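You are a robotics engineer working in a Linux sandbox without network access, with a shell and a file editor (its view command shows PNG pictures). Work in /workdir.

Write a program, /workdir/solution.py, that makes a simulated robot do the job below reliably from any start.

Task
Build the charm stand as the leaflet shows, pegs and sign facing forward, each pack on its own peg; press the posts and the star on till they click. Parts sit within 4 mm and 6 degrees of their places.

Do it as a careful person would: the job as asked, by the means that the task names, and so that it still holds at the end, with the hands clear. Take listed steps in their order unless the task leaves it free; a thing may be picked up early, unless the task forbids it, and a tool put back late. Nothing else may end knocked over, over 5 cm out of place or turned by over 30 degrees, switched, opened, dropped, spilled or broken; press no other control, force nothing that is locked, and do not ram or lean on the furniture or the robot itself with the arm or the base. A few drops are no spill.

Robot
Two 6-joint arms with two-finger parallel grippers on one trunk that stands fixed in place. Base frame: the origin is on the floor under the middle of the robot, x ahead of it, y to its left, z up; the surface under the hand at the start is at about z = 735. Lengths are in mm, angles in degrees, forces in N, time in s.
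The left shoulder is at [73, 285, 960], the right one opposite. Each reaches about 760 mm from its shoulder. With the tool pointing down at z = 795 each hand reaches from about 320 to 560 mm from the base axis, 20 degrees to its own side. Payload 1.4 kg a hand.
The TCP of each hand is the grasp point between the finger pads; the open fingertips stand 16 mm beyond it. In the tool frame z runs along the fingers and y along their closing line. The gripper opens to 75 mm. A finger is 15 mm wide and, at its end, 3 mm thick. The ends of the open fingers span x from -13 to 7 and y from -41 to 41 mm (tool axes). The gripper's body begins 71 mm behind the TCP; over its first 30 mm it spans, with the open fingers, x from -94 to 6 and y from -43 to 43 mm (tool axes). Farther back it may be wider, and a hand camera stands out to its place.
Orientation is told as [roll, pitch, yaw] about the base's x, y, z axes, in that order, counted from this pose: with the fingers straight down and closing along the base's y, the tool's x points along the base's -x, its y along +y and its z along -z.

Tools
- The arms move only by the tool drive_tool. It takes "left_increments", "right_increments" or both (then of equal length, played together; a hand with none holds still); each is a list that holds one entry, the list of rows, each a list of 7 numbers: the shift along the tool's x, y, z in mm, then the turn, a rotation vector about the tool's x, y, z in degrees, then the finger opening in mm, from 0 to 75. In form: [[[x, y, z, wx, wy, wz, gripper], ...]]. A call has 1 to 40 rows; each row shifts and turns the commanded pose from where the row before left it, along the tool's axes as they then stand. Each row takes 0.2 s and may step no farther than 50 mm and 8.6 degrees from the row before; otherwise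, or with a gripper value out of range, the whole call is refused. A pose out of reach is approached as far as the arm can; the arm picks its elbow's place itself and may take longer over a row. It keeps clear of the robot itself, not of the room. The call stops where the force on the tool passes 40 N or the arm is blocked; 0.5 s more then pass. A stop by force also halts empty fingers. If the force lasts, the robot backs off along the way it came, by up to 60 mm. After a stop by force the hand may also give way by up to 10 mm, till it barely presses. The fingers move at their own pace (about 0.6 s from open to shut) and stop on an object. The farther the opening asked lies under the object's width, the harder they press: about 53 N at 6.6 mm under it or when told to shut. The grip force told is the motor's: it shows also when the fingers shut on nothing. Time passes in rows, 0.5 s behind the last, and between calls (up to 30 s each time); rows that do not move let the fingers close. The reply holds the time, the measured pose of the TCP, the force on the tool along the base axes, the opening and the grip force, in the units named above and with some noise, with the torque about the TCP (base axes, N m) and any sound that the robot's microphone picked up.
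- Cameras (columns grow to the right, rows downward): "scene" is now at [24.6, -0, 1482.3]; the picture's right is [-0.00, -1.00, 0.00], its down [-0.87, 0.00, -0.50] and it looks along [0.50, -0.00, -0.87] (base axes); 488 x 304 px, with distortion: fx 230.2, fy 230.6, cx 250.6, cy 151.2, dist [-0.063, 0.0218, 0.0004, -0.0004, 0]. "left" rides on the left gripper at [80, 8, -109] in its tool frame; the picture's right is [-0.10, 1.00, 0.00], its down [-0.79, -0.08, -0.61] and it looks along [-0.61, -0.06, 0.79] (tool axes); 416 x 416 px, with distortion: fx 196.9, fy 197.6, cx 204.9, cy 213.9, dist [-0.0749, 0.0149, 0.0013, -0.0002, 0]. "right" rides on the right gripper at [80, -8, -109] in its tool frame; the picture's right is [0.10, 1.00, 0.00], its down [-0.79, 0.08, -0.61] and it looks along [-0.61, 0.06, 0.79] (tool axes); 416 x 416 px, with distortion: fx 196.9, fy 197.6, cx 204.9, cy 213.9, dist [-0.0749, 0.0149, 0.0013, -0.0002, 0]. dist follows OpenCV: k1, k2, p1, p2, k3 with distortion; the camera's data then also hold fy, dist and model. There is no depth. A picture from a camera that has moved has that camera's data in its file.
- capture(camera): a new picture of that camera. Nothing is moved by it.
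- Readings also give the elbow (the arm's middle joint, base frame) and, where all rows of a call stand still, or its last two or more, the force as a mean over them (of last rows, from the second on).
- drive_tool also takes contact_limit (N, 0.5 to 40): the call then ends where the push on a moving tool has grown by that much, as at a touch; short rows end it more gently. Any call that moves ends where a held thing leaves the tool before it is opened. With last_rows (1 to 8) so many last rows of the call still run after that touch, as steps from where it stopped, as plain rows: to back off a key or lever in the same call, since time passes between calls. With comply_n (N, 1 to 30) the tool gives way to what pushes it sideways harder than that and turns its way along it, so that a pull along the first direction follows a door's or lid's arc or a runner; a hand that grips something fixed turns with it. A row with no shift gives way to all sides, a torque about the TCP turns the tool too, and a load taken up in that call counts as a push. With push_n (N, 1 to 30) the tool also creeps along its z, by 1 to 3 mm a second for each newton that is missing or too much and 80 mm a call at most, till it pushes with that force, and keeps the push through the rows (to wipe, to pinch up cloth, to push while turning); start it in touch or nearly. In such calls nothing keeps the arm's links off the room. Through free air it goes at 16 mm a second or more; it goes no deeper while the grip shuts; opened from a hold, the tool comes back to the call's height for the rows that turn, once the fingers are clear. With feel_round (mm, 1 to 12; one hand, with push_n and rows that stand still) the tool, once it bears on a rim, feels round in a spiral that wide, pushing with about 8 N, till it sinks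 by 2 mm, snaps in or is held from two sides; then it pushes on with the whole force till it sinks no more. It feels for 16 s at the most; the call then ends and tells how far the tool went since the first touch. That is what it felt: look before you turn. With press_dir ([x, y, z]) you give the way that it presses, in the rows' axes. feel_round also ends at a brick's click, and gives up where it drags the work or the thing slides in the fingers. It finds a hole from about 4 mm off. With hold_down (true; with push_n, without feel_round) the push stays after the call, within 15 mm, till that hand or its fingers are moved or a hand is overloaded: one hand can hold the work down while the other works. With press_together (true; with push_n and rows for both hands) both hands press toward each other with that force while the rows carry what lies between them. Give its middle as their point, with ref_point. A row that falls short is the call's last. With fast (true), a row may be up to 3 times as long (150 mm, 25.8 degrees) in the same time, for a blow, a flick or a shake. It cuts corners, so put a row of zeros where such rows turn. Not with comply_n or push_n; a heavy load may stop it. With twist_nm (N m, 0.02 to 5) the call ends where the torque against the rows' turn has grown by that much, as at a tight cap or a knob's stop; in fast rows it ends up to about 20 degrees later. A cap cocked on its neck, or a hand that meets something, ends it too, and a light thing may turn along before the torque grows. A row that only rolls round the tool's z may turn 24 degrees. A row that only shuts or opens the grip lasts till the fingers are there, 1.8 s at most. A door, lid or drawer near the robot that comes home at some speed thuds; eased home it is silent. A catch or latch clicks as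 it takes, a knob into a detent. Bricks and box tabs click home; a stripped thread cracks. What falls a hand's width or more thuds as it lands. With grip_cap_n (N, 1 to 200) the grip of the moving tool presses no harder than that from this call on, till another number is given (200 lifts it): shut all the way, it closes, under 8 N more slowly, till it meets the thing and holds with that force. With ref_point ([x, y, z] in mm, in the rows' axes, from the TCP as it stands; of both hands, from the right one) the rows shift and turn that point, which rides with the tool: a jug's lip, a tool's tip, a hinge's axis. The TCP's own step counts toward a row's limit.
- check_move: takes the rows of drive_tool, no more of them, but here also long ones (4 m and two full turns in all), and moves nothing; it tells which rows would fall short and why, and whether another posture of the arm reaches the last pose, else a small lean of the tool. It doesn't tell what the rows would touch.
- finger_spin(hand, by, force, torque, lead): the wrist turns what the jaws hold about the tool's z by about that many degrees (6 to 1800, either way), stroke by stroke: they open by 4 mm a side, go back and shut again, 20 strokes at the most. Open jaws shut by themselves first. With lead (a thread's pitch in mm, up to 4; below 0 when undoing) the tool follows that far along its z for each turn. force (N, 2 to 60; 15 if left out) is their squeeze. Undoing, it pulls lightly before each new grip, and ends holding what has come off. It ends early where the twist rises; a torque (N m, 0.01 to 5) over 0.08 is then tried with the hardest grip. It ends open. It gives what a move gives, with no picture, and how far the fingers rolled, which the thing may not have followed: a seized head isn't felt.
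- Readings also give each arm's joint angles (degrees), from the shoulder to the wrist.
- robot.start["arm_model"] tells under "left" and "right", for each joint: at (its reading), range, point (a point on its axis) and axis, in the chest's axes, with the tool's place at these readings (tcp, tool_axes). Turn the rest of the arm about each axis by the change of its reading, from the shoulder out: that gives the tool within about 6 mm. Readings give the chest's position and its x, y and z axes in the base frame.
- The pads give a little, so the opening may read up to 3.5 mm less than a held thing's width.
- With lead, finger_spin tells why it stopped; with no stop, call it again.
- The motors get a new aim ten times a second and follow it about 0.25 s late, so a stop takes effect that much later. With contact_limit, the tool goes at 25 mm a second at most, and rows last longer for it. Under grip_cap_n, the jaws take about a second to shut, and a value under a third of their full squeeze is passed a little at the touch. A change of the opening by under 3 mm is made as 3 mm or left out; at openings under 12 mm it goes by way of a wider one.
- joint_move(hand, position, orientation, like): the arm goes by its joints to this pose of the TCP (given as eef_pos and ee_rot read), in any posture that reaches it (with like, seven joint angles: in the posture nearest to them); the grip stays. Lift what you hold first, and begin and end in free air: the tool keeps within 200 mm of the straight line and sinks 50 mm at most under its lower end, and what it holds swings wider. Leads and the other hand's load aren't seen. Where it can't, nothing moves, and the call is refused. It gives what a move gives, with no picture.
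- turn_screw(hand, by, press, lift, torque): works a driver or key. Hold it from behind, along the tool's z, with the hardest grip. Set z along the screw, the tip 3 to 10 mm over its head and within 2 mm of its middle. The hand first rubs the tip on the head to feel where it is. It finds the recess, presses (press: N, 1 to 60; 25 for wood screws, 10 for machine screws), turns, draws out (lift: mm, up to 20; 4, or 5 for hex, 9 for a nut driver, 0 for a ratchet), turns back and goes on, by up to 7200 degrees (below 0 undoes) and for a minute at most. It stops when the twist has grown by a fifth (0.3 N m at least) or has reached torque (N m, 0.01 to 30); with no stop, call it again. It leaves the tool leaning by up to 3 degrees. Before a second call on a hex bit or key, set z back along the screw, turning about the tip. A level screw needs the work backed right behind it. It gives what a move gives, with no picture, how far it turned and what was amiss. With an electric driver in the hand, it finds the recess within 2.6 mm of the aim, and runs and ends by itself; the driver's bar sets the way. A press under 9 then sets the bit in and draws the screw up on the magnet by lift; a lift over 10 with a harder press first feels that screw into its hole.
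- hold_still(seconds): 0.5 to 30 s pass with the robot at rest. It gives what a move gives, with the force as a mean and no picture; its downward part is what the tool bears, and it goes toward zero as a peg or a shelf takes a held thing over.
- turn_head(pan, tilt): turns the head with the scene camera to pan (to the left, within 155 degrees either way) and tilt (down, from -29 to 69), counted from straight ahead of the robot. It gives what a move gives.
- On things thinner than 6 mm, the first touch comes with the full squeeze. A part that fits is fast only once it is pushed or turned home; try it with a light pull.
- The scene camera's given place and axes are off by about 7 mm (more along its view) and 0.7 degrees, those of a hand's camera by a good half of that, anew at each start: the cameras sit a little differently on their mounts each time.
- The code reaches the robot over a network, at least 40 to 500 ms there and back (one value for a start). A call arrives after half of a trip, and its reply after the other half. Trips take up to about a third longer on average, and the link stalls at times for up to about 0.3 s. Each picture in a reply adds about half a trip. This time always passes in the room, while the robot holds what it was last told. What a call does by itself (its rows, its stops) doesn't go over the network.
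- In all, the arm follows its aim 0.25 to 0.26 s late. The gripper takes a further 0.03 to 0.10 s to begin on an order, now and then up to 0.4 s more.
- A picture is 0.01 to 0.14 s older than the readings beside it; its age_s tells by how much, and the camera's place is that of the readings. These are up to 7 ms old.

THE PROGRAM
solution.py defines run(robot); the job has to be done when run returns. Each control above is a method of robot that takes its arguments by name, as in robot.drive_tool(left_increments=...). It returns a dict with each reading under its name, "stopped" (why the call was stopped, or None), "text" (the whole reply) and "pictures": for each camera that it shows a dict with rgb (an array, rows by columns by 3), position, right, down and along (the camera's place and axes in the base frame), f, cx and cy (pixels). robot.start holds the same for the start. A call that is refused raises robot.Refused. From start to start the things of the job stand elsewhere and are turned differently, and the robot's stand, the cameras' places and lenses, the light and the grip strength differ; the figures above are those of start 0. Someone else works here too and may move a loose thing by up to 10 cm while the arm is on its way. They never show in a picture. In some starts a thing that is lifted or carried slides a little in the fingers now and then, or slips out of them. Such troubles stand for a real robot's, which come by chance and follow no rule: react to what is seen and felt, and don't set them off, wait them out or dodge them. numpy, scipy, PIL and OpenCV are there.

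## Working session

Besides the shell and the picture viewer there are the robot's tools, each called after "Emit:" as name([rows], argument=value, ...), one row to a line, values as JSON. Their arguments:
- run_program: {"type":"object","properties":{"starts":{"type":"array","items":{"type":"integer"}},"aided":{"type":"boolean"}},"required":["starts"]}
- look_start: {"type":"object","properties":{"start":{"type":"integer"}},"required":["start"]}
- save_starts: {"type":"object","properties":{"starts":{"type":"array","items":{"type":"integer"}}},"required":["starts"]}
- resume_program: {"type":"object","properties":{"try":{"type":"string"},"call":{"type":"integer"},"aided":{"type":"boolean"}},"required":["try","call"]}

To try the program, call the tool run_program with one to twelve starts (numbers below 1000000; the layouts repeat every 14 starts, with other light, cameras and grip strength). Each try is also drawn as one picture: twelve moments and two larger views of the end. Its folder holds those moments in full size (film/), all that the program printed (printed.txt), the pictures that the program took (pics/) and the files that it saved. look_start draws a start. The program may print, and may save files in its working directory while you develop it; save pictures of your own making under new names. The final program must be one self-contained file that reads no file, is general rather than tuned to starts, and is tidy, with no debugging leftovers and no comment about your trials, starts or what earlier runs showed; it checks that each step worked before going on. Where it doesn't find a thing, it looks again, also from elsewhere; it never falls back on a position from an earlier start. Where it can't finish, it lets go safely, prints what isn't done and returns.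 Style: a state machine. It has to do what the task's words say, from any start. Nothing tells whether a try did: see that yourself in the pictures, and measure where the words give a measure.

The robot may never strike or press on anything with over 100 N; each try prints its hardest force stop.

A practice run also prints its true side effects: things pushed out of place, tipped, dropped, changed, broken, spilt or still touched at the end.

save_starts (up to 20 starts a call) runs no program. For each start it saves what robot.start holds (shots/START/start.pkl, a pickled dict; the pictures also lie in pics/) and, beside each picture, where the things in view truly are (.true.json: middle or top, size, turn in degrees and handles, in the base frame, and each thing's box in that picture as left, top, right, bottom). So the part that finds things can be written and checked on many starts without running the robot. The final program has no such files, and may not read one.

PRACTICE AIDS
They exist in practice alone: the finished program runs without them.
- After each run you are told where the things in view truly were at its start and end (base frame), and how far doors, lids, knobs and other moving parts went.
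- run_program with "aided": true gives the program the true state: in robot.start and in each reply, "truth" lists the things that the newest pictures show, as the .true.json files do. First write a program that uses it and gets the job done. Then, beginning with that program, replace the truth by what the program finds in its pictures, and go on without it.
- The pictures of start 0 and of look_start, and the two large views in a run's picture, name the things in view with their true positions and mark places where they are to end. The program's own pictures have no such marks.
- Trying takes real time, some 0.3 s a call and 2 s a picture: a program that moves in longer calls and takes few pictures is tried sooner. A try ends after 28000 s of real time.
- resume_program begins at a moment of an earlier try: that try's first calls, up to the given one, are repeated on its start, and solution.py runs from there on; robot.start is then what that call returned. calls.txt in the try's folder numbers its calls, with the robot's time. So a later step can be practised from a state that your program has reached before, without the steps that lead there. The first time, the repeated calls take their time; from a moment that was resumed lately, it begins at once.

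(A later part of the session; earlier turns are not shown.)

```bash
cd /workdir && cat src/c_belief.py src/d_motion.py
```

```text
from b_vision import *  # dev


# ---------------------------------------------------------------- belief

# Standard deviations of what makes an arm's true pose differ from its readings.
ARM_DOUBTS = {'offset': [0.5, 0.7, 1.3, 3.5, 1.5, 2.5],             # joint zeros
              'wander': [0.05, 0.05, 0.07, 0.15, 0.15, 0.15],       # what changes from posture to posture
              'flex': [0.01, 0.06, 0.08, 0.3, 1.0, 0.01],           # degrees per N m
              'slack': [0.25],                                      # roll, by the side that the weight pulls to
              'base': [14, 4, 4, 0.4 * DEG, 0.8 * DEG, 0.01 * DEG],
              'mount': [2.2, 2.2, 5, 0.25 * DEG, 0.25 * DEG, 0.25 * DEG]}
USUAL_FLEX = np.array([0, 0.08, 0.05, 0.45, 0, 0])
SCENE_DOUBTS = [5, 5, 9, 0.5 * DEG, 0.5 * DEG, 0.5 * DEG]


class Part:
    """A part and what it rides on: None for the table, a hand's name, or the foot."""

    def __init__(self, kind, colour):
        self.kind, self.colour, self.body = kind, colour, BODIES[kind]
        self.carrier, self.local = None, None
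        self.fit = None
        self.misses = 0
        self.seat = None

    def __str__(self):
        return f'{self.colour} pack' if self.kind == 'pack' else self.kind

    @property
    def loose(self):
        return self.seat is None and self.carrier not in SIDES and self.kind not in ('foot', 'leaflet')


class Belief:
    """Kalman filter over the arms' errors, the cameras' mounts and the parts' poses."""

    def __init__(self, parts):
        self.parts = parts
        doubts = {(hand, name): values for hand in SIDES for name, values in ARM_DOUBTS.items()}
        doubts['scene'] = SCENE_DOUBTS
        doubts.update({part: [1.0] * 6 for part in parts})
        ends = np.cumsum([len(values) for values in doubts.values()])
        self.slot = {key: slice(end - len(values), end) for (key, values), end in zip(doubts.items(), ends)}
        self.state = np.zeros(ends[-1])
        self.covariance = np.diag(np.concatenate(list(doubts.values())) ** 2)
        self.joints, self.opening, self.mats = {}, {}, {}
        self.random = np.random.default_rng(0)

    def __getitem__(self, key):
        return self.state[self.slot[key]]

    def known(self):
        return [part for part in self.parts if part.local is not None]

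    def forget(self, part):
        part.carrier = part.local = part.seat = None

    def whole(self, part):
        """A part with all that is built on it: their list, and the body of the rigid ones among them."""
        riders = [rider for rider in self.known() if rider.carrier is part]
        rigid = [rider for rider in riders if rider.seat and rider.kind != 'pack']
        return [part] + rigid, joined([(part.body, np.eye(4))] + [(r.body, r.local) for r in rigid]) if rigid else part.body

    # -- arms

    def bend(self, hand, joints):
        """True joint angles less their readings, with the weight's torques."""
        weight = forward(hand, joints).weight
        bend = self[hand, 'offset'] + self[hand, 'wander'] + weight * (USUAL_FLEX + self[hand, 'flex'])
        bend[:, 5] += self[hand, 'slack'] * np.tanh(weight[:, 5] / 0.05)
        return bend, weight

    def base(self, hand):
        shoulder = pose((60, 300 * SIDES[hand], 960))
        return twisted(shoulder, self[hand, 'base']) @ inv(shoulder)

    def posture(self, hand, joints):
        """Where the arm truly is at these readings."""
        true, base = forward(hand, joints + self.bend(hand, joints)[0]), self.base(hand)
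        return Posture(base @ true.tool, place(base, true.points), true.axes @ base[:3, :3].T, true.weight)

    def joints_for(self, hand, tools, rough=False):
        """The readings at which the tool truly has these poses."""
        true = inverse(hand, inv(self.base(hand)) @ tools)
        joints = true - self.bend(hand, self.joints[hand] if rough else true)[0]
        return joints if rough else true - self.bend(hand, joints)[0]

    def read(self, hand, joints, opening):
        moved = np.linalg.norm(joints - self.joints.get(hand, joints))
        self.joints[hand], self.opening[hand] = joints, opening
        if moved > 0.3:
            self.let_wander(hand, np.exp(-moved / 20))

    def let_wander(self, hand, kept):
        slot = self.slot[hand, 'wander']
        self.state[slot] *= kept
        self.covariance[slot] *= kept
        self.covariance[:, slot] *= kept
        self.covariance[slot, slot] += np.diag(np.square(ARM_DOUBTS['wander'])) * (1 - kept ** 2)

    # -- poses, each with its twist in the world per unit of the state

    def tool_slope(self, hand):
        joints = self.joints[hand]
        tool, points, axes, weight = (value[0] for value in self.posture(hand, joints))
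        screws = np.c_[np.cross(points, axes), axes].T * DEG
        slope = np.zeros((6, len(self.state)))
        slope[:, self.slot[hand, 'offset']] = slope[:, self.slot[hand, 'wander']] = screws
        slope[:, self.slot[hand, 'flex']] = screws * weight
        slope[:, self.slot[hand, 'slack']] = screws[:, 5:] * np.tanh(weight[5] / 0.05)
        slope[:, self.slot[hand, 'base']] = adjoint(pose((60, 300 * SIDES[hand], 960)))
        return tool, slope

    def slope(self, thing):
        if thing is None:
            return np.eye(4), np.zeros((6, len(self.state)))
        if thing in SIDES:
            return self.tool_slope(thing)
        carrier, slope = self.slope(thing.carrier)
        slope[:, self.slot[thing]] = adjoint(carrier @ thing.local)
        return carrier @ thing.local, slope

    def camera_slope(self, picture):
        hand = picture.camera
        carrier, slope = self.slope(hand if hand in SIDES else None)
        key, mount = ((hand, 'mount'), CAMERA_MOUNTS[hand]) if hand in SIDES else ('scene', picture.given)
        camera = twisted(carrier @ mount, self[key])
        slope[:, self.slot[key]] = adjoint(camera)
        return camera, slope

    def where(self, thing):
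        if thing is None:
            return np.eye(4)
        if thing in SIDES:
            return self.posture(thing, self.joints[thing]).tool[0]
        return self.where(thing.carrier) @ thing.local

    def relation(self, reference, thing):
        """One frame seen from another, its slope (a twist in its own axes) and its covariance."""
        slope = adjoint(inv(thing[0])) @ (thing[1] - reference[1])
        return inv(reference[0]) @ thing[0], slope, slope @ self.covariance @ slope.T + spread(0.02, 0.005)

    # -- updates

    def shift(self, change):
        self.state += change
        for part in self.known():
            part.local = twisted(part.local, self[part])
            self[part][:] = 0

    def observe(self, slope, misfit, deviations):
        cross = self.covariance @ slope.T
        gain = cross @ np.linalg.inv(slope @ cross + np.diag(np.square(deviations)))
        self.covariance -= gain @ cross.T
        self.covariance = (self.covariance + self.covariance.T) / 2
        self.shift(gain @ misfit)

    def put(self, part, carrier, local, covariance):
        """Starts a part's pose afresh."""
        slot = self.slot[part]
        part.carrier, part.local, part.misses = carrier, local, 0
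        self.covariance[slot] = self.covariance[:, slot] = 0
        self.covariance[slot, slot] = covariance

    def loosen(self, part, covariance):
        self.covariance[self.slot[part], self.slot[part]] += covariance

    def hand_over(self, part, carrier):
        """Lets a part ride on something else from where it is."""
        part.local, slope, _ = self.relation(self.slope(carrier), self.slope(part))
        part.carrier = carrier
        slot = self.slot[part]
        self.covariance[slot] = slope @ self.covariance
        self.covariance[:, slot] = self.covariance @ slope.T

    def tie(self, part, reference, local, shift, turn, axes=np.eye(4)):
        """Tells the filter that a part lies at `local` on `reference`, with these deviations along `axes`."""
        now, slope, _ = self.relation(self.slope(reference), self.slope(part))
        rows = adjoint(inv(axes))
        self.observe(rows @ slope, rows @ twist_between(now, local), np.diag(spread(shift, turn)) ** 0.5)

    # -- pictures

    def arm_screens(self, hand, camera):
        """What an arm hides from a camera."""
        true = self.posture(hand, self.joints[hand])
        own = np.linalg.norm(true.tool[0, :3, 3] - camera[:3, 3]) < 160
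        planes = screens(gripper_body(hand, self.opening[hand]), inv(camera) @ true.tool[0], 1.2 if own else 12)
        if own:
            return planes[:8]
        links = Body()
        for a, b in zip(true.points[0, :4], true.points[0, 1:5]):
            z = unit(b - a)
            x = unit(np.cross(z, (0.1, 1, 0.1)))
            links.block(circle(60, 8), -45, np.linalg.norm(b - a) + 45, frame(x, np.cross(z, x), z, a))
        return np.r_[planes, np.array(links.pieces) @ camera]

    def prepare(self, data, camera_name):
        picture = Picture(data)
        picture.camera = camera_name
        camera = self.camera_slope(picture)[0]
        picture.arms = {hand: self.arm_screens(hand, camera) for hand in SIDES}
        if camera_name not in self.mats:
            grid = np.array(list(itertools.product(range(240, 620, 12), range(-480, 400, 12), [TABLE])))
            points = place(inv(camera), grid)
            points = points[picture.shows(points)]
            pixels = picture.project(points[~hidden(points, self.others(picture, []))]).astype(int)
            self.mats[camera_name] = np.median(picture.chroma[pixels[:, 1], pixels[:, 0]], 0)
        picture.mat = self.mats[camera_name]
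        return picture

    def others(self, picture, without, body=None, near=None):
        """All that may hide a body that is seen at `near`: the arms and the other parts."""
        camera = inv(self.camera_slope(picture)[0])
        planes = list(picture.arms.values())
        for other in self.known():
            seen = camera @ self.where(other)
            if other not in without and (body is None or self.in_line(seen, other.body, near, body)):
                planes.append(screens(other.body, seen, -0.15))
        return np.concatenate(planes)

    @staticmethod
    def in_line(seen, body, other_seen, other_body):
        a, b = place(seen, body.centre), place(other_seen, other_body.centre)
        width = sum(np.arcsin(min((r + 15) / np.linalg.norm(c), 1)) for r, c in ((body.radius, a), (other_body.radius, b)))
        return np.arccos(np.clip(unit(a) @ unit(b), -1, 1)) < width

    def absorb(self, relate, fit):
        """Takes in a fit that was made with the prior that `relate` gives."""
        _, slope, prior = relate()
        gain = self.covariance @ slope.T @ np.linalg.inv(prior)
        self.covariance -= gain @ (prior - fit.covariance) @ gain.T
        self.covariance = (self.covariance + self.covariance.T) / 2
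        for _ in range(2):
            self.shift(gain @ twist_between(relate()[0], fit.pose))

    def absorb_found(self, picture, part, fit):
        """Binds a part that `find` has found to the camera that saw it."""
        seen, slope, _ = self.relation(self.camera_slope(picture), self.slope(part))
        flat = adjoint(inv(pose(place(self.where(part), part.body.centre))) @ self.where(part))[:2]
        self.observe(flat @ slope, flat @ twist_between(seen, fit.pose), [1.5, 1.5])

    def fit_fingers(self, picture):
        """Finds how the camera sits on its hand, from the outline of the empty fingers."""
        hand = picture.camera

        def relate():
            return self.relation(self.camera_slope(picture), self.slope(hand))

        seen, _, prior = relate()
        fit = fit_body(picture, gripper_body(hand, self.opening[hand]), None, seen, prior, [], self.random)
        if fit is not None and fit.edges > 0.5:
            self.absorb(relate, fit)
            picture.arms[hand] = self.arm_screens(hand, self.camera_slope(picture)[0])
        return fit

    def track(self, picture, part, jump=None):
        """Follows a part in a picture. With `jump`, it may have moved by that much since it was last seen."""
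        def relate():
            return self.relation(self.camera_slope(picture), self.slope(part))

        seen, _, prior = relate()
        members, body = self.whole(part) if jump is not None else ([part], part.body)
        if not picture.shows(place(seen, body.rims[::5])).any():
            return None
        others = self.others(picture, members, body, seen)
        fit = fit_body(picture, body, part.colour, seen, prior, others, self.random)
        if jump is None and part.loose and fit is not None and fit.share > 0.5 and fit.edges < 0.72:
            jump = level_doubt(part, self.where(part), 5, 18)
        if jump is not None:
            wide = fit_body(picture, body, part.colour, seen, prior + jump, others, self.random)
            if convincing(wide):
                moved = twist_between(seen, wide.pose)
                odd = moved @ np.linalg.solve(prior + wide.covariance, moved) > 22
                if not convincing(fit) or (odd and wide.edges > fit.edges + 0.02):
                    note('   jump', part, moved[:3], moved[3:] / DEG, fit and fit.edges, wide.edges)  # dev
                    self.loosen(part, jump)
                    fit = wide
        if convincing(fit) and fit.share > 0.12:
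            self.absorb(relate, fit)
            part.misses = 0
            if len(members) > 1:
                self.loosen(part, level_doubt(part, self.where(part), 0.5, 0.2))
                self.track(picture, part)
        elif fit is not None and fit.share > 0.6:
            part.misses += 1
        return fit

    def track_all(self, picture, jumps):
        """Follows every part in view: the stand first, then the large and near ones."""
        eye = self.camera_slope(picture)[0][:3, 3]

        def prominence(part):
            size = part.body.radius / np.linalg.norm(place(self.where(part), part.body.centre) - eye)
            return part.kind == 'foot', part not in jumps, size

        for part in sorted(self.known(), key=prominence, reverse=True):
            part.fit = None if part.kind == 'leaflet' else self.track(picture, part, jumps.get(part))

    def find(self, picture, part, rests, inside):
        """Looks for a part wherever `inside` allows; returns the best fit and its pose in the world."""
        camera = self.camera_slope(picture)[0]
        members, body = self.whole(part)
        rest = [other for other in self.known() if part not in (other, other.carrier)]
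        taken = np.zeros(picture.size[::-1], np.uint8)
        for other in rest:
            for corners in other.body.corners:
                points = place(inv(camera) @ self.where(other), corners)
                if points[:, 2].min() > 10:
                    cv2.fillConvexPoly(taken, cv2.convexHull(np.int32(picture.project(points).round())), 1)

        def open_to_view(points):
            keep = inside(points)
            keep[keep] = ~hidden(place(inv(camera), points[keep]), np.concatenate(list(picture.arms.values())))
            return keep

        def worth(fit):
            return merit(fit) - (0.25 * (1 - fit.share) if fit else 0)

        best = None, None
        for rough in rough_places(picture, camera, body, part.colour, rests, taken > 0, open_to_view):
            if part.kind != 'leaflet' and any(overlap(body, rough, other.body, self.where(other)) > 6 for other in rest):
                continue
            seen = inv(camera) @ rough
            others = self.others(picture, set(self.parts) - set(rest), body, seen)
            fit = fit_body(picture, body, part.colour, seen, level_doubt(part, rough, 3, 6, 1.5), others, self.random)
            if fit is not None and fit.share > 0.35 and worth(fit) > worth(best[0]):
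                best = fit, level(part.body, camera @ fit.pose, rough)
        return best


def doubt_along(axes, shift, turn):
    """Covariance of a twist from its deviations along and about other axes."""
    return adjoint(axes) @ spread(shift, turn) @ adjoint(axes).T


def level_doubt(part, at, shift, turn, height=0.1):
    """Covariance of a twist of a part that slides and turns on the table."""
    return doubt_along(inv(at) @ pose(place(at, part.body.centre)), (shift, shift, height), (0.05, 0.05, turn))


def level(body, at, rest):
    """The pose `rest`, slid and turned on the table to agree with `at`."""
    centre, wanted = place(rest, body.centre), place(at, body.centre)
    return pose((*wanted[:2], centre[2]), yaw_of(at @ inv(rest)) * Z) @ pose(-centre) @ rest


def gap(body, poses, other, other_pose, beyond=40.0):
    """The least distance between a body, at any of its poses, and another body; `beyond` at the most."""
    relative = inv(other_pose) @ np.reshape(poses, (-1, 4, 4))
    relative = relative[other.distance(place(relative, body.centre)) < body.radius + beyond]
    least = beyond
    for a, b, poses in ((body, other, relative), (other, body, inv(relative))):
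        points = place(poses, a.rims).reshape(-1, 3)
        points = points[((points > b.rims.min(0) - least) & (points < b.rims.max(0) + least)).all(1)]
        if len(points):
            least = min(least, b.distance(points).min())
    return least


def overlap(body, at, other, other_pose):
    """How deep two bodies would stand in each other."""
    inner = other.distance(place(inv(other_pose) @ at, body.spots)).min()
    return -min(gap(body, at, other, other_pose, 0), inner)
from c_belief import *  # dev


# ---------------------------------------------------------------- moving an arm

class Setback(Exception):
    """Something did not go as planned; the state machine looks again and tries anew."""


class Arm:
    """Drives one arm in its joints' space and reports its readings to the belief."""

    def __init__(self, robot, belief, hand):
        self.robot, self.belief, self.hand = robot, belief, hand
        self.heard = ''
        self.read(robot.start)
        self.aim = self.joints
        self.asked = self.opening

    def read(self, reply):
        """Joins the joints' and the tool's readings into one set of joint angles."""
        hand = self.hand
        joints = np.array(reply[f'{hand}_joint angles'], float)[[0, 1, 3, 4, 5, 6]]
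        tool, points, axes, _ = (value[0] for value in forward(hand, joints))
        told = Rotation.from_euler('xyz', reply[f'{hand}_ee_rot'], degrees=True).as_matrix() @ FINGERS_DOWN[:3, :3]
        misfit = np.r_[reply[f'{hand}_eef_pos'] - tool[:3, 3], Rotation.from_matrix(told @ tool[:3, :3].T).as_rotvec()]
        slope = np.c_[np.cross(axes, tool[:3, 3] - points), axes].T * DEG
        self.joints = joints + slope.T @ np.linalg.solve(slope @ slope.T + spread(0.15, 0.06) / 0.035 ** 2, misfit)
        self.opening = reply[f'{hand}_gripper_width']
        self.bearing = reply[f'{hand}_wrist_force'][2]
        self.heard += str(reply.get('heard') or '')
        self.belief.read(hand, self.joints, self.opening)

    @property
    def tool(self):
        return self.belief.where(self.hand)

    def anchor(self, tool):
        """Sets the command to a pose close by, so that `aim` is known exactly."""
        angles = Rotation.from_matrix(tool[:3, :3] @ FINGERS_DOWN[:3, :3].T).as_euler('xyz', degrees=True)
        self.aim = inverse(self.hand, tool)[0]
        self.read(self.robot.joint_move(hand=self.hand, position=tool[:3, 3].tolist(), orientation=angles.tolist(),
                                        like=np.insert(self.aim, 2, 0).tolist()))

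    def drive(self, path, still, **options):
        """Commands these joint angles one row after the other, and then `still` rows of rest."""
        tools = forward(self.hand, np.vstack([self.aim, *path])).tool
        rows = [[*map(float, twist_between(a, b) / np.repeat([1, DEG], 3)), float(self.asked)]
                for a, b in zip(tools, tools[1:])] + [[0, 0, 0, 0, 0, 0, float(self.asked)]] * still
        for first in range(0, len(rows), 40):
            reply = self.robot.drive_tool(**{f'{self.hand}_increments': [rows[first:first + 40]]}, **options)
            self.read(reply)
            note_drive(self, reply, rows, options)  # dev
            if reply['stopped']:
                self.aim = self.joints
                raise Setback(f'the {self.hand} arm was stopped: {reply["stopped"]}')
        self.aim = path[-1] if len(path) else self.aim

    def follow(self, waypoints, pace=36.0, still=3):
        """Moves through joint waypoints, `pace` mm a row at the most, easing in and out."""
        corners = np.vstack([self.aim, *waypoints])
        fine = np.vstack([np.linspace(a, b, 24) for a, b in zip(corners, corners[1:])])
        tools = forward(self.hand, fine).tool
        shifts = np.linalg.norm(np.diff(tools[:, :3, 3], axis=0), axis=1)
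        turns = Rotation.from_matrix(np.swapaxes(tools[:-1, :3, :3], 1, 2) @ tools[1:, :3, :3]).magnitude() / DEG
        way = np.r_[0, np.cumsum(np.maximum.reduce([shifts, 5 * turns, 4 * abs(np.diff(fine, axis=0)).max(1)]) + 1e-9)]
        for count in itertools.count(1):
            steps = np.minimum(np.minimum(np.arange(count) + 1, np.arange(count, 0, -1)) / 3, 1) * pace
            if steps.sum() >= way[-1]:
                break
        marks = np.cumsum(steps) / steps.sum() * way[-1]
        self.drive(np.array([np.interp(marks, way, column) for column in fine.T]).T, still)

    def slide(self, tool, still=1):
        """Moves the tool straight to a pose. The command keeps its lead, which makes up for the friction."""
        joints = self.belief.joints_for(self.hand, line(self.tool, tool))
        self.follow(self.aim + joints[1:] - joints[0], 14.0, still)

    def shift(self, by, still=1):
        self.slide(pose(by) @ self.tool, still)

    def creep(self, tool, point, way, within, angle):
        """Comes to a pose along `way` in shrinking steps, steering a point of the tool onto its line."""
        for _ in range(12):
            here = place(self.tool, point)
            lag = place(tool, point) - here
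            ahead = lag @ way
            aside = lag - ahead * way
            turn = Rotation.from_matrix(tool[:3, :3] @ self.tool[:3, :3].T).as_rotvec() / DEG
            askew = np.linalg.norm(turn) > angle
            note_creep(ahead, aside, turn, self)  # dev
            if abs(ahead) < 1.2 and np.linalg.norm(aside) < within and not askew:
                return
            step = ahead if ahead < -1.2 else np.clip(ahead, 0, max(0.55 * ahead, 2.5))
            self.slide(pose(here + step * way + 0.8 * aside, turn * askew) @ pose(-here) @ self.tool)
        if np.linalg.norm(lag) > 3:
            raise Setback(f'the {self.hand} arm does not get to its place')

    def set_fingers(self, opening, squeeze=200):
        self.asked = float(np.clip(opening, 0, 75))
        self.drive([], 2, grip_cap_n=squeeze)
```

```bash
cd /workdir && cat src/e_plan.py
```

```text
from d_motion import *  # dev


# ---------------------------------------------------------------- planning

Grip = namedtuple('Grip', 'tool width cost')
# A place where a part is taken or left, the way it comes by, and the foot's pose if it is pressed on there.
Spot = namedtuple('Spot', 'at way obstacles footing', defaults=[None])
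Access = namedtuple('Access', 'hand grip at back opening cost')


def grips_round(point, closing, width, best_pitch, cost=0.0, pad=(-3, 0, 5), lowest=None):
    """Grips that close along a level line through a point of a part, with the fingers from any side.

    With `lowest`, the fingers come from above and their tips end at that height.
    """
    grips = []
    pitches = np.arange(-180, 180, 7.5) if lowest is None else np.arange(-45, 76, 7.5)
    for y, pitch in itertools.product((closing, -closing), pitches):
        z = turns_about(y, [-pitch])[0] @ -Z
        tool = frame(np.cross(y, z), y, z, point) @ pose(-np.array(pad, float))
        if lowest is not None:
            tool[2, 3] += lowest - place(tool, [(6.5, 0, 16), (-3.8, 0, 16)])[:, 2].min()
        grips.append(Grip(tool, width, cost + min(abs(pitch - best_pitch), 60) / 30))
    return grips


GRIPS = {
    'post': [grip for closing in (X, Y) for grip in grips_round((0, 0, 42), closing, 22, 25)
             + grips_round((0, 0, 56), closing, 22, 25, 0.5) + grips_round((0, 0, 0), closing, 10, 25, 2, lowest=70)],
    'pack': grips_round((0, 0, 22), Y, 40, 35) + grips_round((0, 0, 32), Y, 40, 35, 0.5)
            + grips_round((0, 0, 31), X, 18, 20, 1) + grips_round((0, 0, 0), X, 2.6, 20, 2.5, lowest=47),
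    'rail': [grip for y in (-33, 33) for grip in grips_round((0, y, 0), X, 22, 30, 0, (0, 0, 10), lowest=3)]
            + grips_round((0, 33, 7), X, 22, 180, 1, (0, 0, 12)),
    'sign': [grip for y, cost in ((0, 0), (-30, 1.5), (30, 1.5)) for grip in grips_round((0, y, 21), X, 20, 30, cost)]
            + [grip for closing in turns_about(Z, np.arange(0, 180, 30)) @ Y
               for grip in grips_round((0, 0, 0), closing, 5.4, 55, 3, (3.5, 0, 12), lowest=SIGN_TOP + 1.7)],
    'star': grips_round((0, 0, 0), X, 8, 30, 0, lowest=15) + grips_round((0, 0, 25), Y, 32.4, 30, 0.5),
}
SYMMETRIES = {'post': [pose(turn=angle * Z) for angle in (0, 90, 180, 270)]}
PARKED = {hand: pose((230, 480 * side, 970)) @ FINGERS_DOWN for hand, side in SIDES.items()}
LIFT = 30 * Z
OVER_ALL = POST_TOP + 12  # what travels this high passes over any loose part, seen or not


def alike(part, at):
    """The poses that look the same as this one."""
    return [at @ turn for turn in SYMMETRIES.get(part.kind, [np.eye(4)])]


class Planner:
    """Finds grips, places to set a part down, and ways for the arms that touch nothing."""

    def __init__(self, belief):
        self.belief = belief
        self.failures = []

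    def obstacles(self, *without):
        return [(part.body, self.belief.where(part)) for part in self.belief.known()
                if part not in without] + [(PLATFORM, np.eye(4))]

    def room(self, hand, tools):
        return joint_room(self.belief.joints_for(hand, tools, rough=True))

    def clearance(self, hand, tools, opening, obstacles, enough=15.0):
        """The least gap that the gripper and the forearm leave to the obstacles."""
        gripper = gripper_body(hand, opening)
        points = self.belief.posture(hand, self.belief.joints_for(hand, tools, rough=True)).points
        forearm = np.concatenate([np.linspace(points[:, 2], points[:, 3], 6), points[None, :, 4]]).reshape(-1, 3)
        least = enough
        for body, at in obstacles:
            least = min(gap(gripper, tools, body, at, least), body.distance(place(inv(at), forearm)).min() - 50)
            if least < 0:
                break
        return least

    @staticmethod
    def headroom(hand, tools):
        """The fingertips' height over the table, or that of the camera less a margin."""
        corners = gripper_body(hand, 30).corners
        return np.minimum(place(tools, np.vstack(corners[:6]))[..., 2].min(-1),
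                          place(tools, np.vstack(corners[6:]))[..., 2].min(-1) - 6) - TABLE

    def strain(self, hand, tools, footing=None):
        """A cost for tool poses near the arm's limits or like one that failed; infinite for those out of reach."""
        tools = np.reshape(tools, (-1, 4, 4))
        joints = self.belief.joints_for(hand, tools, rough=True)
        room = joint_room(joints)
        cost = np.maximum(12 - room, 0) / 5
        for failed in (tool for name, tool in self.failures if name == hand):
            cost += 1.5 * ((np.linalg.norm(tools[:, :3, 3] - failed[:3, 3], axis=1) < 25)
                           & ((tools[:, :3, :3] * failed[:3, :3]).sum((1, 2)) > 1 + 2 * np.cos(12 * DEG)))
        if footing is not None:
            # The soft wrist presses along the line from itself to the fingers; off the foot, that tips the stand.
            push = unit(tools[:, :3, 3] - self.belief.posture(hand, joints).points[:, 3])
            lands = place(inv(footing), tools[:, :3, 3] + push * (tools[:, 2:3, 3] - TABLE) / np.maximum(-push[:, 2:], 0.1))
            cost += np.maximum(abs(lands[:, :2]) - (40, 120), 0).max(1) / 20 + 6 * (1 + push[:, 2])
        return np.where((room > 2) & (self.headroom(hand, tools) > 2), cost, np.inf)

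    def access(self, hand, part, grip, spot):
        """How a grip on a part can be taken or given up at a spot; None if it can't."""
        tool = spot.at @ grip.tool
        carried = line(tool, pose(spot.way) @ tool, 15)
        strain = self.strain(hand, tool, spot.footing)[0]
        if np.isinf(strain) or self.room(hand, carried).min() < 1:
            return None
        loaded = self.clearance(hand, carried, grip.width, spot.obstacles)
        if loaded < 3:
            return None
        best = None
        for spare, (along, up) in itertools.product((20, 12, 8), ((40, 15), (0, 45), (45, 0))):
            back, opening = up * Z - along * tool[:3, 2], min(grip.width + spare, 75)
            empty = line(tool, pose(back) @ tool, 12)
            if self.room(hand, empty).min() < 1 or gap(gripper_body(hand, opening), empty, part.body, spot.at, 2) < 1:
                continue
            free = min(loaded, self.clearance(hand, empty, opening, spot.obstacles, loaded))
            cost = grip.cost + strain + max(10 - free, 0) / 3 + (20 - spare) ** 2 / 100
            if free >= 2.5 and (best is None or cost < best.cost):
                best = Access(hand, grip, spot.at, back, opening, cost)
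                if free >= min(loaded, 10):
                    break
        return best

    def candidates(self, part, spot):
        """The cost of each of a part's grips for each hand, judged by reach alone."""
        grips = GRIPS[part.kind]
        tools, costs = spot.at @ np.array([grip.tool for grip in grips]), np.array([grip.cost for grip in grips])
        return np.array([costs + self.strain(hand, tools, spot.footing) for hand in SIDES])

    def accesses(self, part, spots, most):
        """The best few ways to hold a part at any of these spots."""
        found = []
        for spot, hand, grip in cheapest(np.array([self.candidates(part, spot) for spot in spots]), 300):
            access = self.access(list(SIDES)[hand], part, GRIPS[part.kind][grip], spots[spot])
            if access and len(found := found + [access]) == most:
                break
        return sorted(found, key=lambda access: access.cost)

    def direct(self, part, start, goal):
        """The best pair of accesses that takes a part from one spot to another in one grip."""
        goals = [goal._replace(at=at) for at in alike(part, goal.at)]
        costs = self.candidates(part, start) + np.array([self.candidates(part, spot) for spot in goals])
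        best, least = None, np.inf
        for spot, hand, grip in cheapest(costs, 150):
            if costs[spot, hand, grip] >= least - 0.3:
                break
            hand, grip = list(SIDES)[hand], GRIPS[part.kind][grip]
            take = self.access(hand, part, grip, start)
            leave = take and self.access(hand, part, grip, goals[spot])
            if leave and take.cost + leave.cost < least:
                best, least = (take, leave), take.cost + leave.cost
        return best

    def free_places(self, part, obstacles, near):
        """Upright poses on the bare table, with a cost for being crowded or far off."""
        yaws = range(0, 360, 20) if part.kind == 'post' else range(-60, 61, 20)
        places = np.array([pose((x, y, TABLE), yaw * Z) for x in range(240, 620, 30) for y in range(-510, 511, 30)
                           for yaw in yaws])
        rims = part.body.rims[part.body.rims[:, 2] < 12]
        points = place(places, rims[::max(len(rims) // 40, 1)])
        room = np.full(len(places), 60.0)
        for body, at in obstacles:
            close = body.distance(place(inv(at), places[:, :3, 3])) < part.body.radius + 60
            if close.any():
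                room[close] = np.minimum(room[close], body.distance(place(inv(at), points[close])).min(1))
        cost = (60 - room) / 25 + np.linalg.norm(places[:, :3, 3] - near[:3, 3], axis=1) / 200
        return places[room > 18], cost[room > 18]

    def put_aside(self, part, takes, obstacles, onward=(), later=()):
        """One of `takes` and an access that sets the part down, where a grip of `onward` can take it again."""
        places, crowding = self.free_places(part, [*obstacles, *later], self.belief.where(part))
        if not takes or not len(places):
            return None
        first = np.array([take.cost + self.strain(take.hand, places @ take.grip.tool) for take in takes])
        second = np.array([end.cost + self.strain(end.hand, places @ end.grip.tool) for end in onward] or [0 * crowding])
        costs = first + second.min(0) + crowding
        best, least, again = None, np.inf, {}
        for take, index in cheapest(costs, 400):
            if costs[take, index] > least - 0.5:
                break
            if onward and index not in again:
                options = (self.access(onward[i].hand, part, onward[i].grip, Spot(places[index], LIFT, later))
                           for i, in cheapest(second[:, index], 2))
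                again[index] = next(filter(None, options), None)
            if onward and not again[index]:
                continue
            leave = self.access(takes[take].hand, part, takes[take].grip, Spot(places[index], LIFT, obstacles))
            if leave:
                cost = costs[take, index] + sum(one.cost - one.grip.cost for one in (leave, again.get(index)) if one) / 2
                if cost < least:
                    best, least = (takes[take], leave), cost
        return best

    def relay(self, part, start, goal, later):
        """A pair of accesses that sets a part down where another grip can take it on to its goal."""
        onward = self.accesses(part, [goal._replace(at=at) for at in alike(part, goal.at)], 6)
        return onward and self.put_aside(part, self.accesses(part, [start], 10), start.obstacles, onward, later)

    def route(self, hand, goal, opening):
        """Joint waypoints to a tool pose, lifted and drawn in as far as it takes to pass clear."""
        belief = self.belief
        held = [part for part in belief.known() if part.carrier == hand]
        other = next(name for name in SIDES if name != hand)
        obstacles = self.obstacles(*held) + [(gripper_body(other, belief.opening[other]), belief.where(other))]

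        def height(tools):
            return min([self.headroom(hand, tools).min()]
                       + [place(tools @ part.local, part.body.rims[::7])[..., 2].min() - TABLE for part in held])

        def free(tools):
            return min(self.clearance(hand, tools, opening, obstacles, 25), height(tools) + 8,
                       *(gap(part.body, tools @ part.local, body, at, 25) for part in held for body, at in obstacles))

        def detours(tool):
            """Ways out from a pose that are no tighter than the pose itself, with their lengths."""
            inward = unit(((60, 300 * SIDES[hand], 0) - tool[:3, 3]) * (1, 1, 0))
            ways = [(0, tool[None])]
            for up, back in itertools.product((0, 30, 60, 100, 150, 220), (0, 50, 110)):
                tools = line(tool, pose(up * Z + back * inward) @ tool, 12)
                if up + back and self.room(hand, tools[1:]).min() > 1 and free(tools[1:]) > tightest:
                    ways.append((np.hypot(up, 1.5 * back), tools))
            return ways

        start = belief.where(hand)
        tightest = min(free(start[None]), free(goal[None]), 15) - 1.5
        best, widest = None, 0
        for (_, out), (_, back) in sorted(itertools.product(detours(start), detours(goal)), key=lambda p: p[0][0] + p[1][0]):
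            first, last = belief.joints_for(hand, out), belief.joints_for(hand, back[::-1])
            tools = belief.posture(hand, np.linspace(first[-1], last[0], int(abs(first[-1] - last[0]).max() / 1.5) + 2)).tool
            away = np.minimum(*(np.linalg.norm((tools[:, :3, 3] - end[:3, 3])[:, :2], axis=1) for end in (start, goal))) > 35
            width = max(height(tools[away]) - OVER_ALL + 20, 8) if away.any() else 25
            if width > widest and away.any():
                width = min(width, free(tools[away]))
            if width > widest and (away.all() or free(tools[~away]) > tightest):
                best, widest = np.r_[first[1:], last], width
                if width >= 20:
                    break
        if widest < 5:
            raise Setback(f'no clear way for the {hand} arm')
        return best


def cheapest(costs, most):
    """Indices of the lowest finite costs, in order."""
    order = np.argsort(costs, axis=None)[:most]
    return zip(*np.unravel_index(order[np.isfinite(costs.ravel()[order])], costs.shape))
```

```bash
cd /workdir && cat src/f_job.py; cat dev/notes_hook.py; cat dev/build.py
```

```text
from e_plan import *  # dev


# ---------------------------------------------------------------- the job

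Seat = namedtuple('Seat', 'kind colour tier y')
PACK_ROWS = ('red', 'yellow', 'blue'), ('pink', 'purple', 'green')
TIER_HEIGHT = POST_SHOULDER + RAIL_TOP
PACK_FORWARD, PACK_DROP = 30.5, HOLE_TOP - PEG_RADIUS * 2 ** 0.5 - PEG_HEIGHT
PACK_LIFT = 4.5  # over its hanging place, a pack has the peg in the middle of its hole
STEPS = [step for tier, row in enumerate(PACK_ROWS) for step in (
    [Seat('post', 'wood', tier, y) for y in (STUD_APART, -STUD_APART)],
    [Seat('rail', 'white', tier, 0)],
    [Seat('pack', colour, tier, y) for colour, y in zip(row, (PEG_APART, 0, -PEG_APART))])]
STEPS += [[Seat('sign', 'teal', 1, 0)], [Seat('star', 'gold', 1, 0)]]
# How far a part slides on, and from where it comes.
DEPTHS = {'post': 14.0, 'rail': 28.0, 'sign': 14.0, 'star': 8.0}
WAYS = {'pack': -42 * X + PACK_LIFT * Z, **{kind: (depth + 16) * Z for kind, depth in DEPTHS.items()}}
FACING_YAWS = {'foot': range(-40, 41, 8), 'leaflet': range(-30, 31, 6), 'sign': range(-88, 89, 8),
               'rail': range(-88, 89, 8), 'pack': range(-90, 90, 15), 'post': range(-45, 45, 15),
               'star': range(-90, 90, 30)}
SLIDE_IN_GRIP = spread((4, 0.5, 4), (1, 6, 1))

Move = namedtuple('Move', 'part seat take leave')


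def seat_on_foot(seat):
    """A part's place on the finished stand, in the foot's frame."""
    rail = FOOT_TOP + seat.tier * TIER_HEIGHT + POST_SHOULDER
    z = {'post': rail - POST_SHOULDER, 'rail': rail, 'pack': rail - PACK_DROP, 'sign': rail + RAIL_TOP,
         'star': rail + RAIL_TOP + SIGN_TOP}[seat.kind]
    return pose((STUD_BACK - PACK_FORWARD * (seat.kind == 'pack'), seat.y, z))


class Job:
    def __init__(self, robot):
        self.robot = robot
        self.foot = Part('foot', 'wood')
        seats = [seat for step in STEPS for seat in step]
        order = ['sign', 'rail', 'pack', 'post', 'star']
        self.parts = [self.foot, Part('leaflet', 'white')] + sorted(
            (Part(seat.kind, seat.colour) for seat in seats), key=lambda part: order.index(part.kind))
        self.belief = Belief(self.parts)
        self.planner = Planner(self.belief)
        self.arms = {hand: Arm(robot, self.belief, hand) for hand in SIDES}
        self.built = {}
        self.move = None
        self.setbacks = 0

    # -- looking

    def look(self, camera, jumps={}, fingers=False):
        picture = self.belief.prepare(self.robot.capture(camera=camera)['pictures'][camera], camera)
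        note_before(self, picture, jumps)  # dev
        if fingers:
            self.belief.fit_fingers(picture)
        self.belief.track_all(picture, jumps)
        note_picture(self, picture)  # dev
        return picture

    def discover(self, picture, part, near=None):
        """Seeks a part in a picture and takes it into the belief if it is there."""
        fit, at = self.belief.find(picture, part, [(np.eye(4), FACING_YAWS[part.kind])], near)
        note('discover', part, fit and (fit.edges, fit.colour, fit.share), at)  # dev
        if not convincing(fit):
            return False
        self.belief.put(part, None, at, level_doubt(part, at, 30, 5))
        if part.kind != 'leaflet':
            self.belief.absorb_found(picture, part, fit)
        return True

    def view(self, hand, target, pitch, yaw, distance=320):
        """Takes a hand to where its camera sees a point past the fingers."""
        options = sorted(itertools.product((0, 12, -12, 25, 38), (0, 20, -20, 40, -40), (0, 70)),
                         key=lambda o: abs(o[0]) + abs(o[1]) / 2 + o[2] / 5)
        for more_pitch, more_yaw, farther in options:
            turn = pose(target, (yaw + more_yaw) * Z) @ pose(turn=-(pitch + more_pitch) * Y) @ FINGERS_DOWN
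            tool = turn @ pose(-CAMERA_MOUNTS[hand][:3, 3] - unit(np.array([-0.3, 0, 0.95])) * (distance + farther))
            if self.planner.room(hand, tool)[0] > 6 and self.planner.clearance(
                    hand, tool[None], 75, self.planner.obstacles(), 45) >= 45 and tool[2, 3] > TABLE + 100:
                self.go(hand, tool)
                return True
        return False

    def go(self, hand, tool):
        """Takes a hand to a pose by a clear way, with the other hand out of it."""
        arm = self.arms[hand]
        for other in SIDES:
            if other != hand:
                self.park(other)
        arm.follow(self.planner.route(hand, tool, max(arm.asked, arm.opening)))

    def park(self, hand):
        arm = self.arms[hand]
        if abs(arm.joints - inverse(hand, PARKED[hand])[0]).max() > 12:
            arm.follow(self.planner.route(hand, PARKED[hand], arm.opening))

    # -- states

    def survey(self):
        self.robot.turn_head(pan=0, tilt=55)
        for hand, arm in self.arms.items():
            arm.follow(inverse(hand, line(forward(hand, arm.joints).tool[0], PARKED[hand], 40)))
        picture = self.look('scene')
        for part in self.parts:
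            self.discover(picture, part)
        note_picture(self, picture)  # dev
        return self.calibrate

    def calibrate(self):
        foot = self.belief.where(self.foot)[:3, 3]
        for hand, side in SIDES.items():
            own = [at[:3, 3] for at in map(self.belief.where, filter(lambda part: part.loose, self.belief.known()))
                   if side * (at[1, 3] - foot[1]) > 0]
            middle = np.mean(own or [foot], 0)
            for target, pitch, yaw in ((foot + 40 * side * Y, 20, -20 * side), ((foot + middle) / 2, 35, -40 * side),
                                       (middle, 15, -75 * side), (middle, 35, 10 * side)):
                if self.view(hand, target, pitch, yaw):
                    self.look(hand, fingers=True)
        return self.choose

    def goal(self, seat):
        """Where a part is to go, by the parts that it goes on."""
        foot = self.belief.where(self.foot)
        nominal = foot @ seat_on_foot(seat)
        if seat.kind in ('rail', 'sign'):
            mates = [Seat('post', 'wood', seat.tier, y) for y in (STUD_APART, -STUD_APART)]
        elif seat.kind == 'post':
            mates = [seat._replace(tier=0)] * seat.tier
        else:
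            mates = [Seat('rail', 'white', seat.tier, 0) if seat.kind == 'pack' else Seat('sign', 'teal', 1, 0)]
        if not mates or not all(mate in self.built for mate in mates):
            return nominal
        goals = [self.belief.where(self.built[mate]) @ inv(seat_on_foot(mate)) @ seat_on_foot(seat) for mate in mates]
        if len(mates) == 1:
            return goals[0]
        left, right = (place(self.belief.where(self.built[mate]), (POST_TOP - 5) * Z) for mate in mates)
        y = unit((left - right) * (1, 1, 0))
        return frame(np.cross(y, Z), y, Z, (*(left + right)[:2] / 2, nominal[2, 3]))

    def choose(self):
        step = next((step for step in STEPS if not all(seat in self.built for seat in step)), None)
        if step is None:
            return self.finish
        seats = [seat for seat in step if seat not in self.built]
        pairs = [(seat, part) for seat in (seats[:1] if seats[0].kind == 'post' else seats) for part in self.belief.known()
                 if part.loose and (part.kind, part.colour) == seat[:2]]
        moves = []
        for seat, part in pairs:
            obstacles = self.planner.obstacles(part)
            plan = self.planner.direct(part, self.goal(seat), WAYS[seat.kind], obstacles, obstacles)
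            if plan:
                moves.append(Move(part, seat, *plan))
        for seat, part in [] if moves else pairs:
            obstacles = self.planner.obstacles(part)
            plan = self.planner.relay(part, self.goal(seat), WAYS[seat.kind], obstacles, obstacles, obstacles)
            if plan:
                moves.append(Move(part, None, *plan))
        if not moves:
            return self.finish
        self.move = min(moves, key=lambda move: move.take.cost + move.leave.cost)
        note('move', self.move.part, self.move.seat, self.move.take, self.move.leave)  # dev
        return self.pick

    def pick(self):
        part, _, take, _ = self.move
        belief, arm = self.belief, self.arms[take.hand]
        arm.asked = take.opening
        self.go(take.hand, pose(take.back) @ take.at @ take.grip.tool)
        for share in (0.2, None):
            self.look(take.hand, {part: level_doubt(part, belief.where(part), 4, 8)})
            if not convincing(part.fit):
                raise Setback(f'the {part} is not where it was')
            tool = belief.where(part) @ take.grip.tool
            if share:
                if apart(arm.tool, pose(take.back) @ tool)[0] > 4:
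                    arm.slide(pose(take.back) @ tool, still=0)
                arm.slide(pose(share * take.back) @ tool)
        arm.settle(tool, within=0.9, angle=1.2, firmness=(1, 1, 1))
        arm.set_fingers(0, 20 if part.kind == 'pack' else 200)
        note('closed', arm.opening, arm.squeeze)  # dev
        if not take.grip.width - 4 < arm.opening < take.grip.width + 3:
            raise Setback(f'the fingers missed the {part}')
        belief.hand_over(part, take.hand)
        axes = adjoint(take.grip.tool)
        belief.loosen(part, axes @ spread((0.7, 2, 0.7), (2, 1, 2)) @ axes.T)
        belief.tie(part, take.hand, inv(take.grip.tool), (50, 0.7, 50), (1.5, 50, 1.5), take.grip.tool)
        arm.slide(pose(30 * Z) @ arm.tool)
        return self.carry

    def target(self):
        """The held part's goal as it is now believed, turned as the move has it."""
        _, seat, _, leave = self.move
        if seat is None:
            return leave.at
        return min((self.goal(seat) @ turn for turn in SYMMETRIES.get(seat.kind, [np.eye(4)])),
                   key=lambda at: apart(at, leave.at)[1])

    def tool_for(self, offset):
        return pose(offset) @ self.target() @ inv(self.move.part.local)

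    def look_at_held(self):
        part, _, take, _ = self.move
        axes = adjoint(inv(part.local))
        self.look(take.hand, {part: axes @ SLIDE_IN_GRIP @ axes.T})
        if not convincing(part.fit):
            raise Setback(f'the {part} does not show in the hand')

    def align(self, offset, within):
        """Brings the held part to its goal, shifted by `offset`, looking until the picture agrees."""
        part, _, take, _ = self.move
        arm = self.arms[take.hand]
        for attempt in range(4):
            self.look_at_held()
            tool = self.tool_for(offset)
            miss = twist_between(pose(offset) @ self.target(), self.belief.where(part))
            note('align', miss[:3], miss[3:] / DEG)  # dev
            if attempt and np.linalg.norm(miss[:2]) < within and np.linalg.norm(miss[3:]) < 1.2 * DEG:
                return
            arm.settle(tool, part.local[:3, 3], within / 2, 0.4 if part.kind in ('rail', 'sign') else 0.7)

    def carry(self):
        part, seat, take, _ = self.move
        self.go(take.hand, self.tool_for(WAYS[seat.kind] if seat else 25 * Z))
        return self.set_down if seat is None else self.hang if seat.kind == 'pack' else self.fit_on

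    def lower(self, step, until):
        """Lowers the held part on its goal's line in small steps; returns its height at the first touch."""
        part, _, take, _ = self.move
        arm = self.arms[take.hand]
        free = []
        for _ in range(40):
            here = self.belief.where(part)[:3, 3]
            lag = self.target()[:3, 3] - here
            note('lower', -lag, arm.force, twist_between(self.target(), self.belief.where(part))[3:] / DEG)  # dev
            if len(free) > 1 and arm.force[2] > np.median(free) + 6 or -lag[2] < until + 0.3:
                break
            free.append(arm.force[2])
            arm.nudge(here, np.r_[0.7 * lag[:2], max(-step, lag[2] + until)])
        return -lag[2], np.median(free)

    def fit_on(self):
        part, seat, take, _ = self.move
        arm = self.arms[take.hand]
        self.align((DEPTHS[seat.kind] + 4) * Z, 0.6)
        height, free = self.lower(1.5, -3)
        self.look_at_held()
        note('touch', height, twist_between(self.target(), self.belief.where(part))[:3])  # dev
        if seat.kind in ('post', 'star'):
            for _ in range(14):
                if 'click' in arm.heard or arm.force[2] > free + 30:
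                    break
                arm.nudge(self.belief.where(part)[:3, 3], -1.5 * Z)
                note('press', twist_between(self.target(), self.belief.where(part))[:3], arm.force)  # dev
            self.look_at_held()
            note('pressed', twist_between(self.target(), self.belief.where(part))[:3])  # dev
        for _ in range(4):
            if arm.force[2] < free + 4:
                break
            arm.nudge(self.belief.where(part)[:3, 3], (arm.force[2] - free) / 6 * Z)
        return self.let_go

    def hang(self):
        part, _, take, _ = self.move
        arm = self.arms[take.hand]
        back = self.target()[:3, 0]
        self.align(PACK_LIFT * Z + (PACK_FORWARD + PEG_TIP - 7) * back, 1.0)
        for ahead in (-22, -15, -8, 0):
            arm.settle(self.tool_for(PACK_LIFT * Z + ahead * back), place(part.local, 53 * Z), 1.2, 1.5, (1, 1, 1))
            note('thread', ahead, arm.force)  # dev
        self.look_at_held()
        arm.settle(self.tool_for(0.8 * Z), place(part.local, 53 * Z), 0.8, 1.5, (1, 1, 1))
        return self.let_go

    def set_down(self):
        self.look_at_held()
        arm = self.arms[self.move.take.hand]
        arm.slide(self.tool_for(6 * Z))
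        arm.settle(self.tool_for(5 * Z), within=2, angle=1)
        self.lower(2, 0)
        return self.let_go

    def let_go(self):
        part, seat, take, leave = self.move
        belief, arm = self.belief, self.arms[take.hand]
        at = belief.where(part)
        arm.set_fingers(leave.opening)
        belief.let_wander(take.hand, 0.7)
        if seat is None:
            at = level(part.body, at, leave.at)
            belief.put(part, None, at, level_doubt(part, at, 2, 3))
        else:
            belief.put(part, self.foot, inv(belief.where(self.foot)) @ self.goal(seat), spread(1.5, 1.5))
            self.built[seat] = part
        arm.slide(pose(leave.back) @ arm.tool)
        self.look(take.hand, {part: spread(5, 5)})
        if seat:
            miss = twist_between(seat_on_foot(seat), part.local)
            note('check', part, miss[:3], miss[3:] / DEG)  # dev
        return self.choose

    def finish(self):
        for hand in SIDES:
            self.park(hand)
        self.look('scene')
        return None

    def run(self):
        state = self.survey
        while state:
            try:
                note('STATE', state.__name__)  # dev
                state = state()
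            except Setback as setback:
                print(setback)
                return


def run(robot):
    robot = start_notes(robot)  # dev
    try:  # dev
        Job(robot).run()
    finally:  # dev
        end_notes()  # dev


# ---- dev hooks
import sys as _sys, time as _time, pickle as _pickle, traceback as _tb
_N = {'calls': 0, 'log': [], 'out': None, 't0': 0, 'time': 0, 'truth': None}
np.set_printoptions(precision=1, suppress=True, linewidth=200)


class _Robot:
    def __init__(s, r):
        s._r = r; s.start = r.start

    def __getattr__(s, k):
        f = getattr(s._r, k)
        def g(**kw):
            o = f(**kw); _N['calls'] += 1; _N['time'] = o.get('time', _N['time']); _N['truth'] = o.get('truth'); _N['last'] = o
            return o
        return g


def _fmt(a):
    if type(a).__name__ == 'Access':
        t = a.at @ a.grip.tool
        r = Rotation.from_matrix(t[:3, :3] @ FINGERS_DOWN[:3, :3].T).as_euler('xyz', degrees=True)
        return '<%s w%g at%s pitch%d yaw%d open%d back%s c%.1f>' % (a.hand, a.grip.width, t[:3, 3].round(), -r[1], r[2], a.opening, a.back.round(), a.cost)
    if isinstance(a, np.ndarray) and a.shape == (4, 4):
        return '%s/%.0f' % (a[:3, 3], yaw_of(a))
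    if isinstance(a, (float, np.floating)):
        return '%.2f' % a
    if type(a) is tuple:
        return '(' + ' '.join(map(_fmt, a)) + ')'
    if type(a).__name__ == 'Seat':
        return '%s%d@%d' % (a.kind, a.tier, a.y)
    return str(a)


def note(*a):
    if _N['out']:
        print('%d %.0f' % (_N['calls'], _N['time']), *map(_fmt, a), file=_N['out'], flush=True)


def start_notes(robot):
    _N.update(calls=0, log=[], out=open('out.txt', 'w'), t0=_time.time(), c0=_time.process_time())
    return _Robot(robot)


def end_notes():
    note('real', _time.time() - _N['t0'], 'cpu', _time.process_time() - _N['c0'])
    if _sys.exc_info()[0]: note(_tb.format_exc())
    _pickle.dump(_N['log'], open('log.pkl', 'wb'))


def note_drive(arm, reply, rows, options):
    extra = {k: v for k, v in reply.items() if not k.startswith(('left', 'right', 'chest', 'head')) and k not in ('text', 'time', 'truth', 'pictures') and v}
    if extra: note('   reply', extra)
    _N['log'].append(dict(kind='drive', call=_N['calls'], hand=arm.hand, aim=arm.aim, joints=arm.joints, rows=rows, options=options, reply={k: v for k, v in reply.items() if k != 'truth'}))


def _snap(job):
    b = job.belief
    return dict(state=b.state.copy(), cov=b.covariance.copy(), joints=dict(b.joints), opening=dict(b.opening), mats=dict(b.mats),
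                parts=[(p.kind, p.colour, b.parts.index(p.carrier) if isinstance(p.carrier, Part) else p.carrier, p.local, p.misses) for p in b.parts])


def note_before(job, picture, jumps):
    _N['before'] = _snap(job); _N['jumps'] = {job.parts.index(p): j for p, j in jumps.items()}


def note_picture(job, picture):
    b = job.belief; after = _snap(job); after['cov'] = None
    data = dict(_N['last']['pictures'][picture.camera]); data['rgb'] = cv2.imencode('.png', data['rgb'])[1]
    _N['log'].append(dict(kind='pic', call=_N['calls'], camera=picture.camera, data=data, before=_N['before'], jumps=_N['jumps'], after=after, truth=_N['truth'],
                          fits=[p.fit and (p.fit.edges, p.fit.colour, p.fit.share) for p in b.parts]))
    note('  pic', picture.camera, ' '.join('%s%s:%d/%d/%d' % ('*' * (job.parts.index(p) in _N['jumps']), str(p)[:4].strip(), p.fit.edges * 100, p.fit.colour * 100, p.fit.share * 100) + '!' * (not convincing(p.fit))
                                          for p in b.known() if p.fit and (job.parts.index(p) in _N['jumps'] or p.kind == 'foot' or not convincing(p.fit) and p.fit.share > .3)))
"""python3 dev/build.py [final] [extra.py]"""
import sys,glob,re
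final='final' in sys.argv
out=[]
for f in sorted(glob.glob('/workdir/src/[a-z]_*.py')):
    dedent=None
    for l in open(f).read().split('\n'):
        if re.match(r'from [a-z]_\w+ import \*',l): continue
        if final and l.rstrip().endswith('# dev'):
            if l.strip().startswith('try:'): dedent=True
            if l.strip().startswith('finally:'): dedent=None
            continue
        out.append(l[4:] if final and dedent else l)
s=re.sub(r'\n{4,}','\n\n\n','\n'.join(out)).rstrip()+'\n'
if not final:
    s+=open('/workdir/dev/notes_hook.py').read()
    for a in sys.argv[1:]: s+='\n'+open(a).read()
open('/workdir/solution.py','w').write(s);compile(s,'solution.py','exec');print(len(s.split('\n')),'lines')
```

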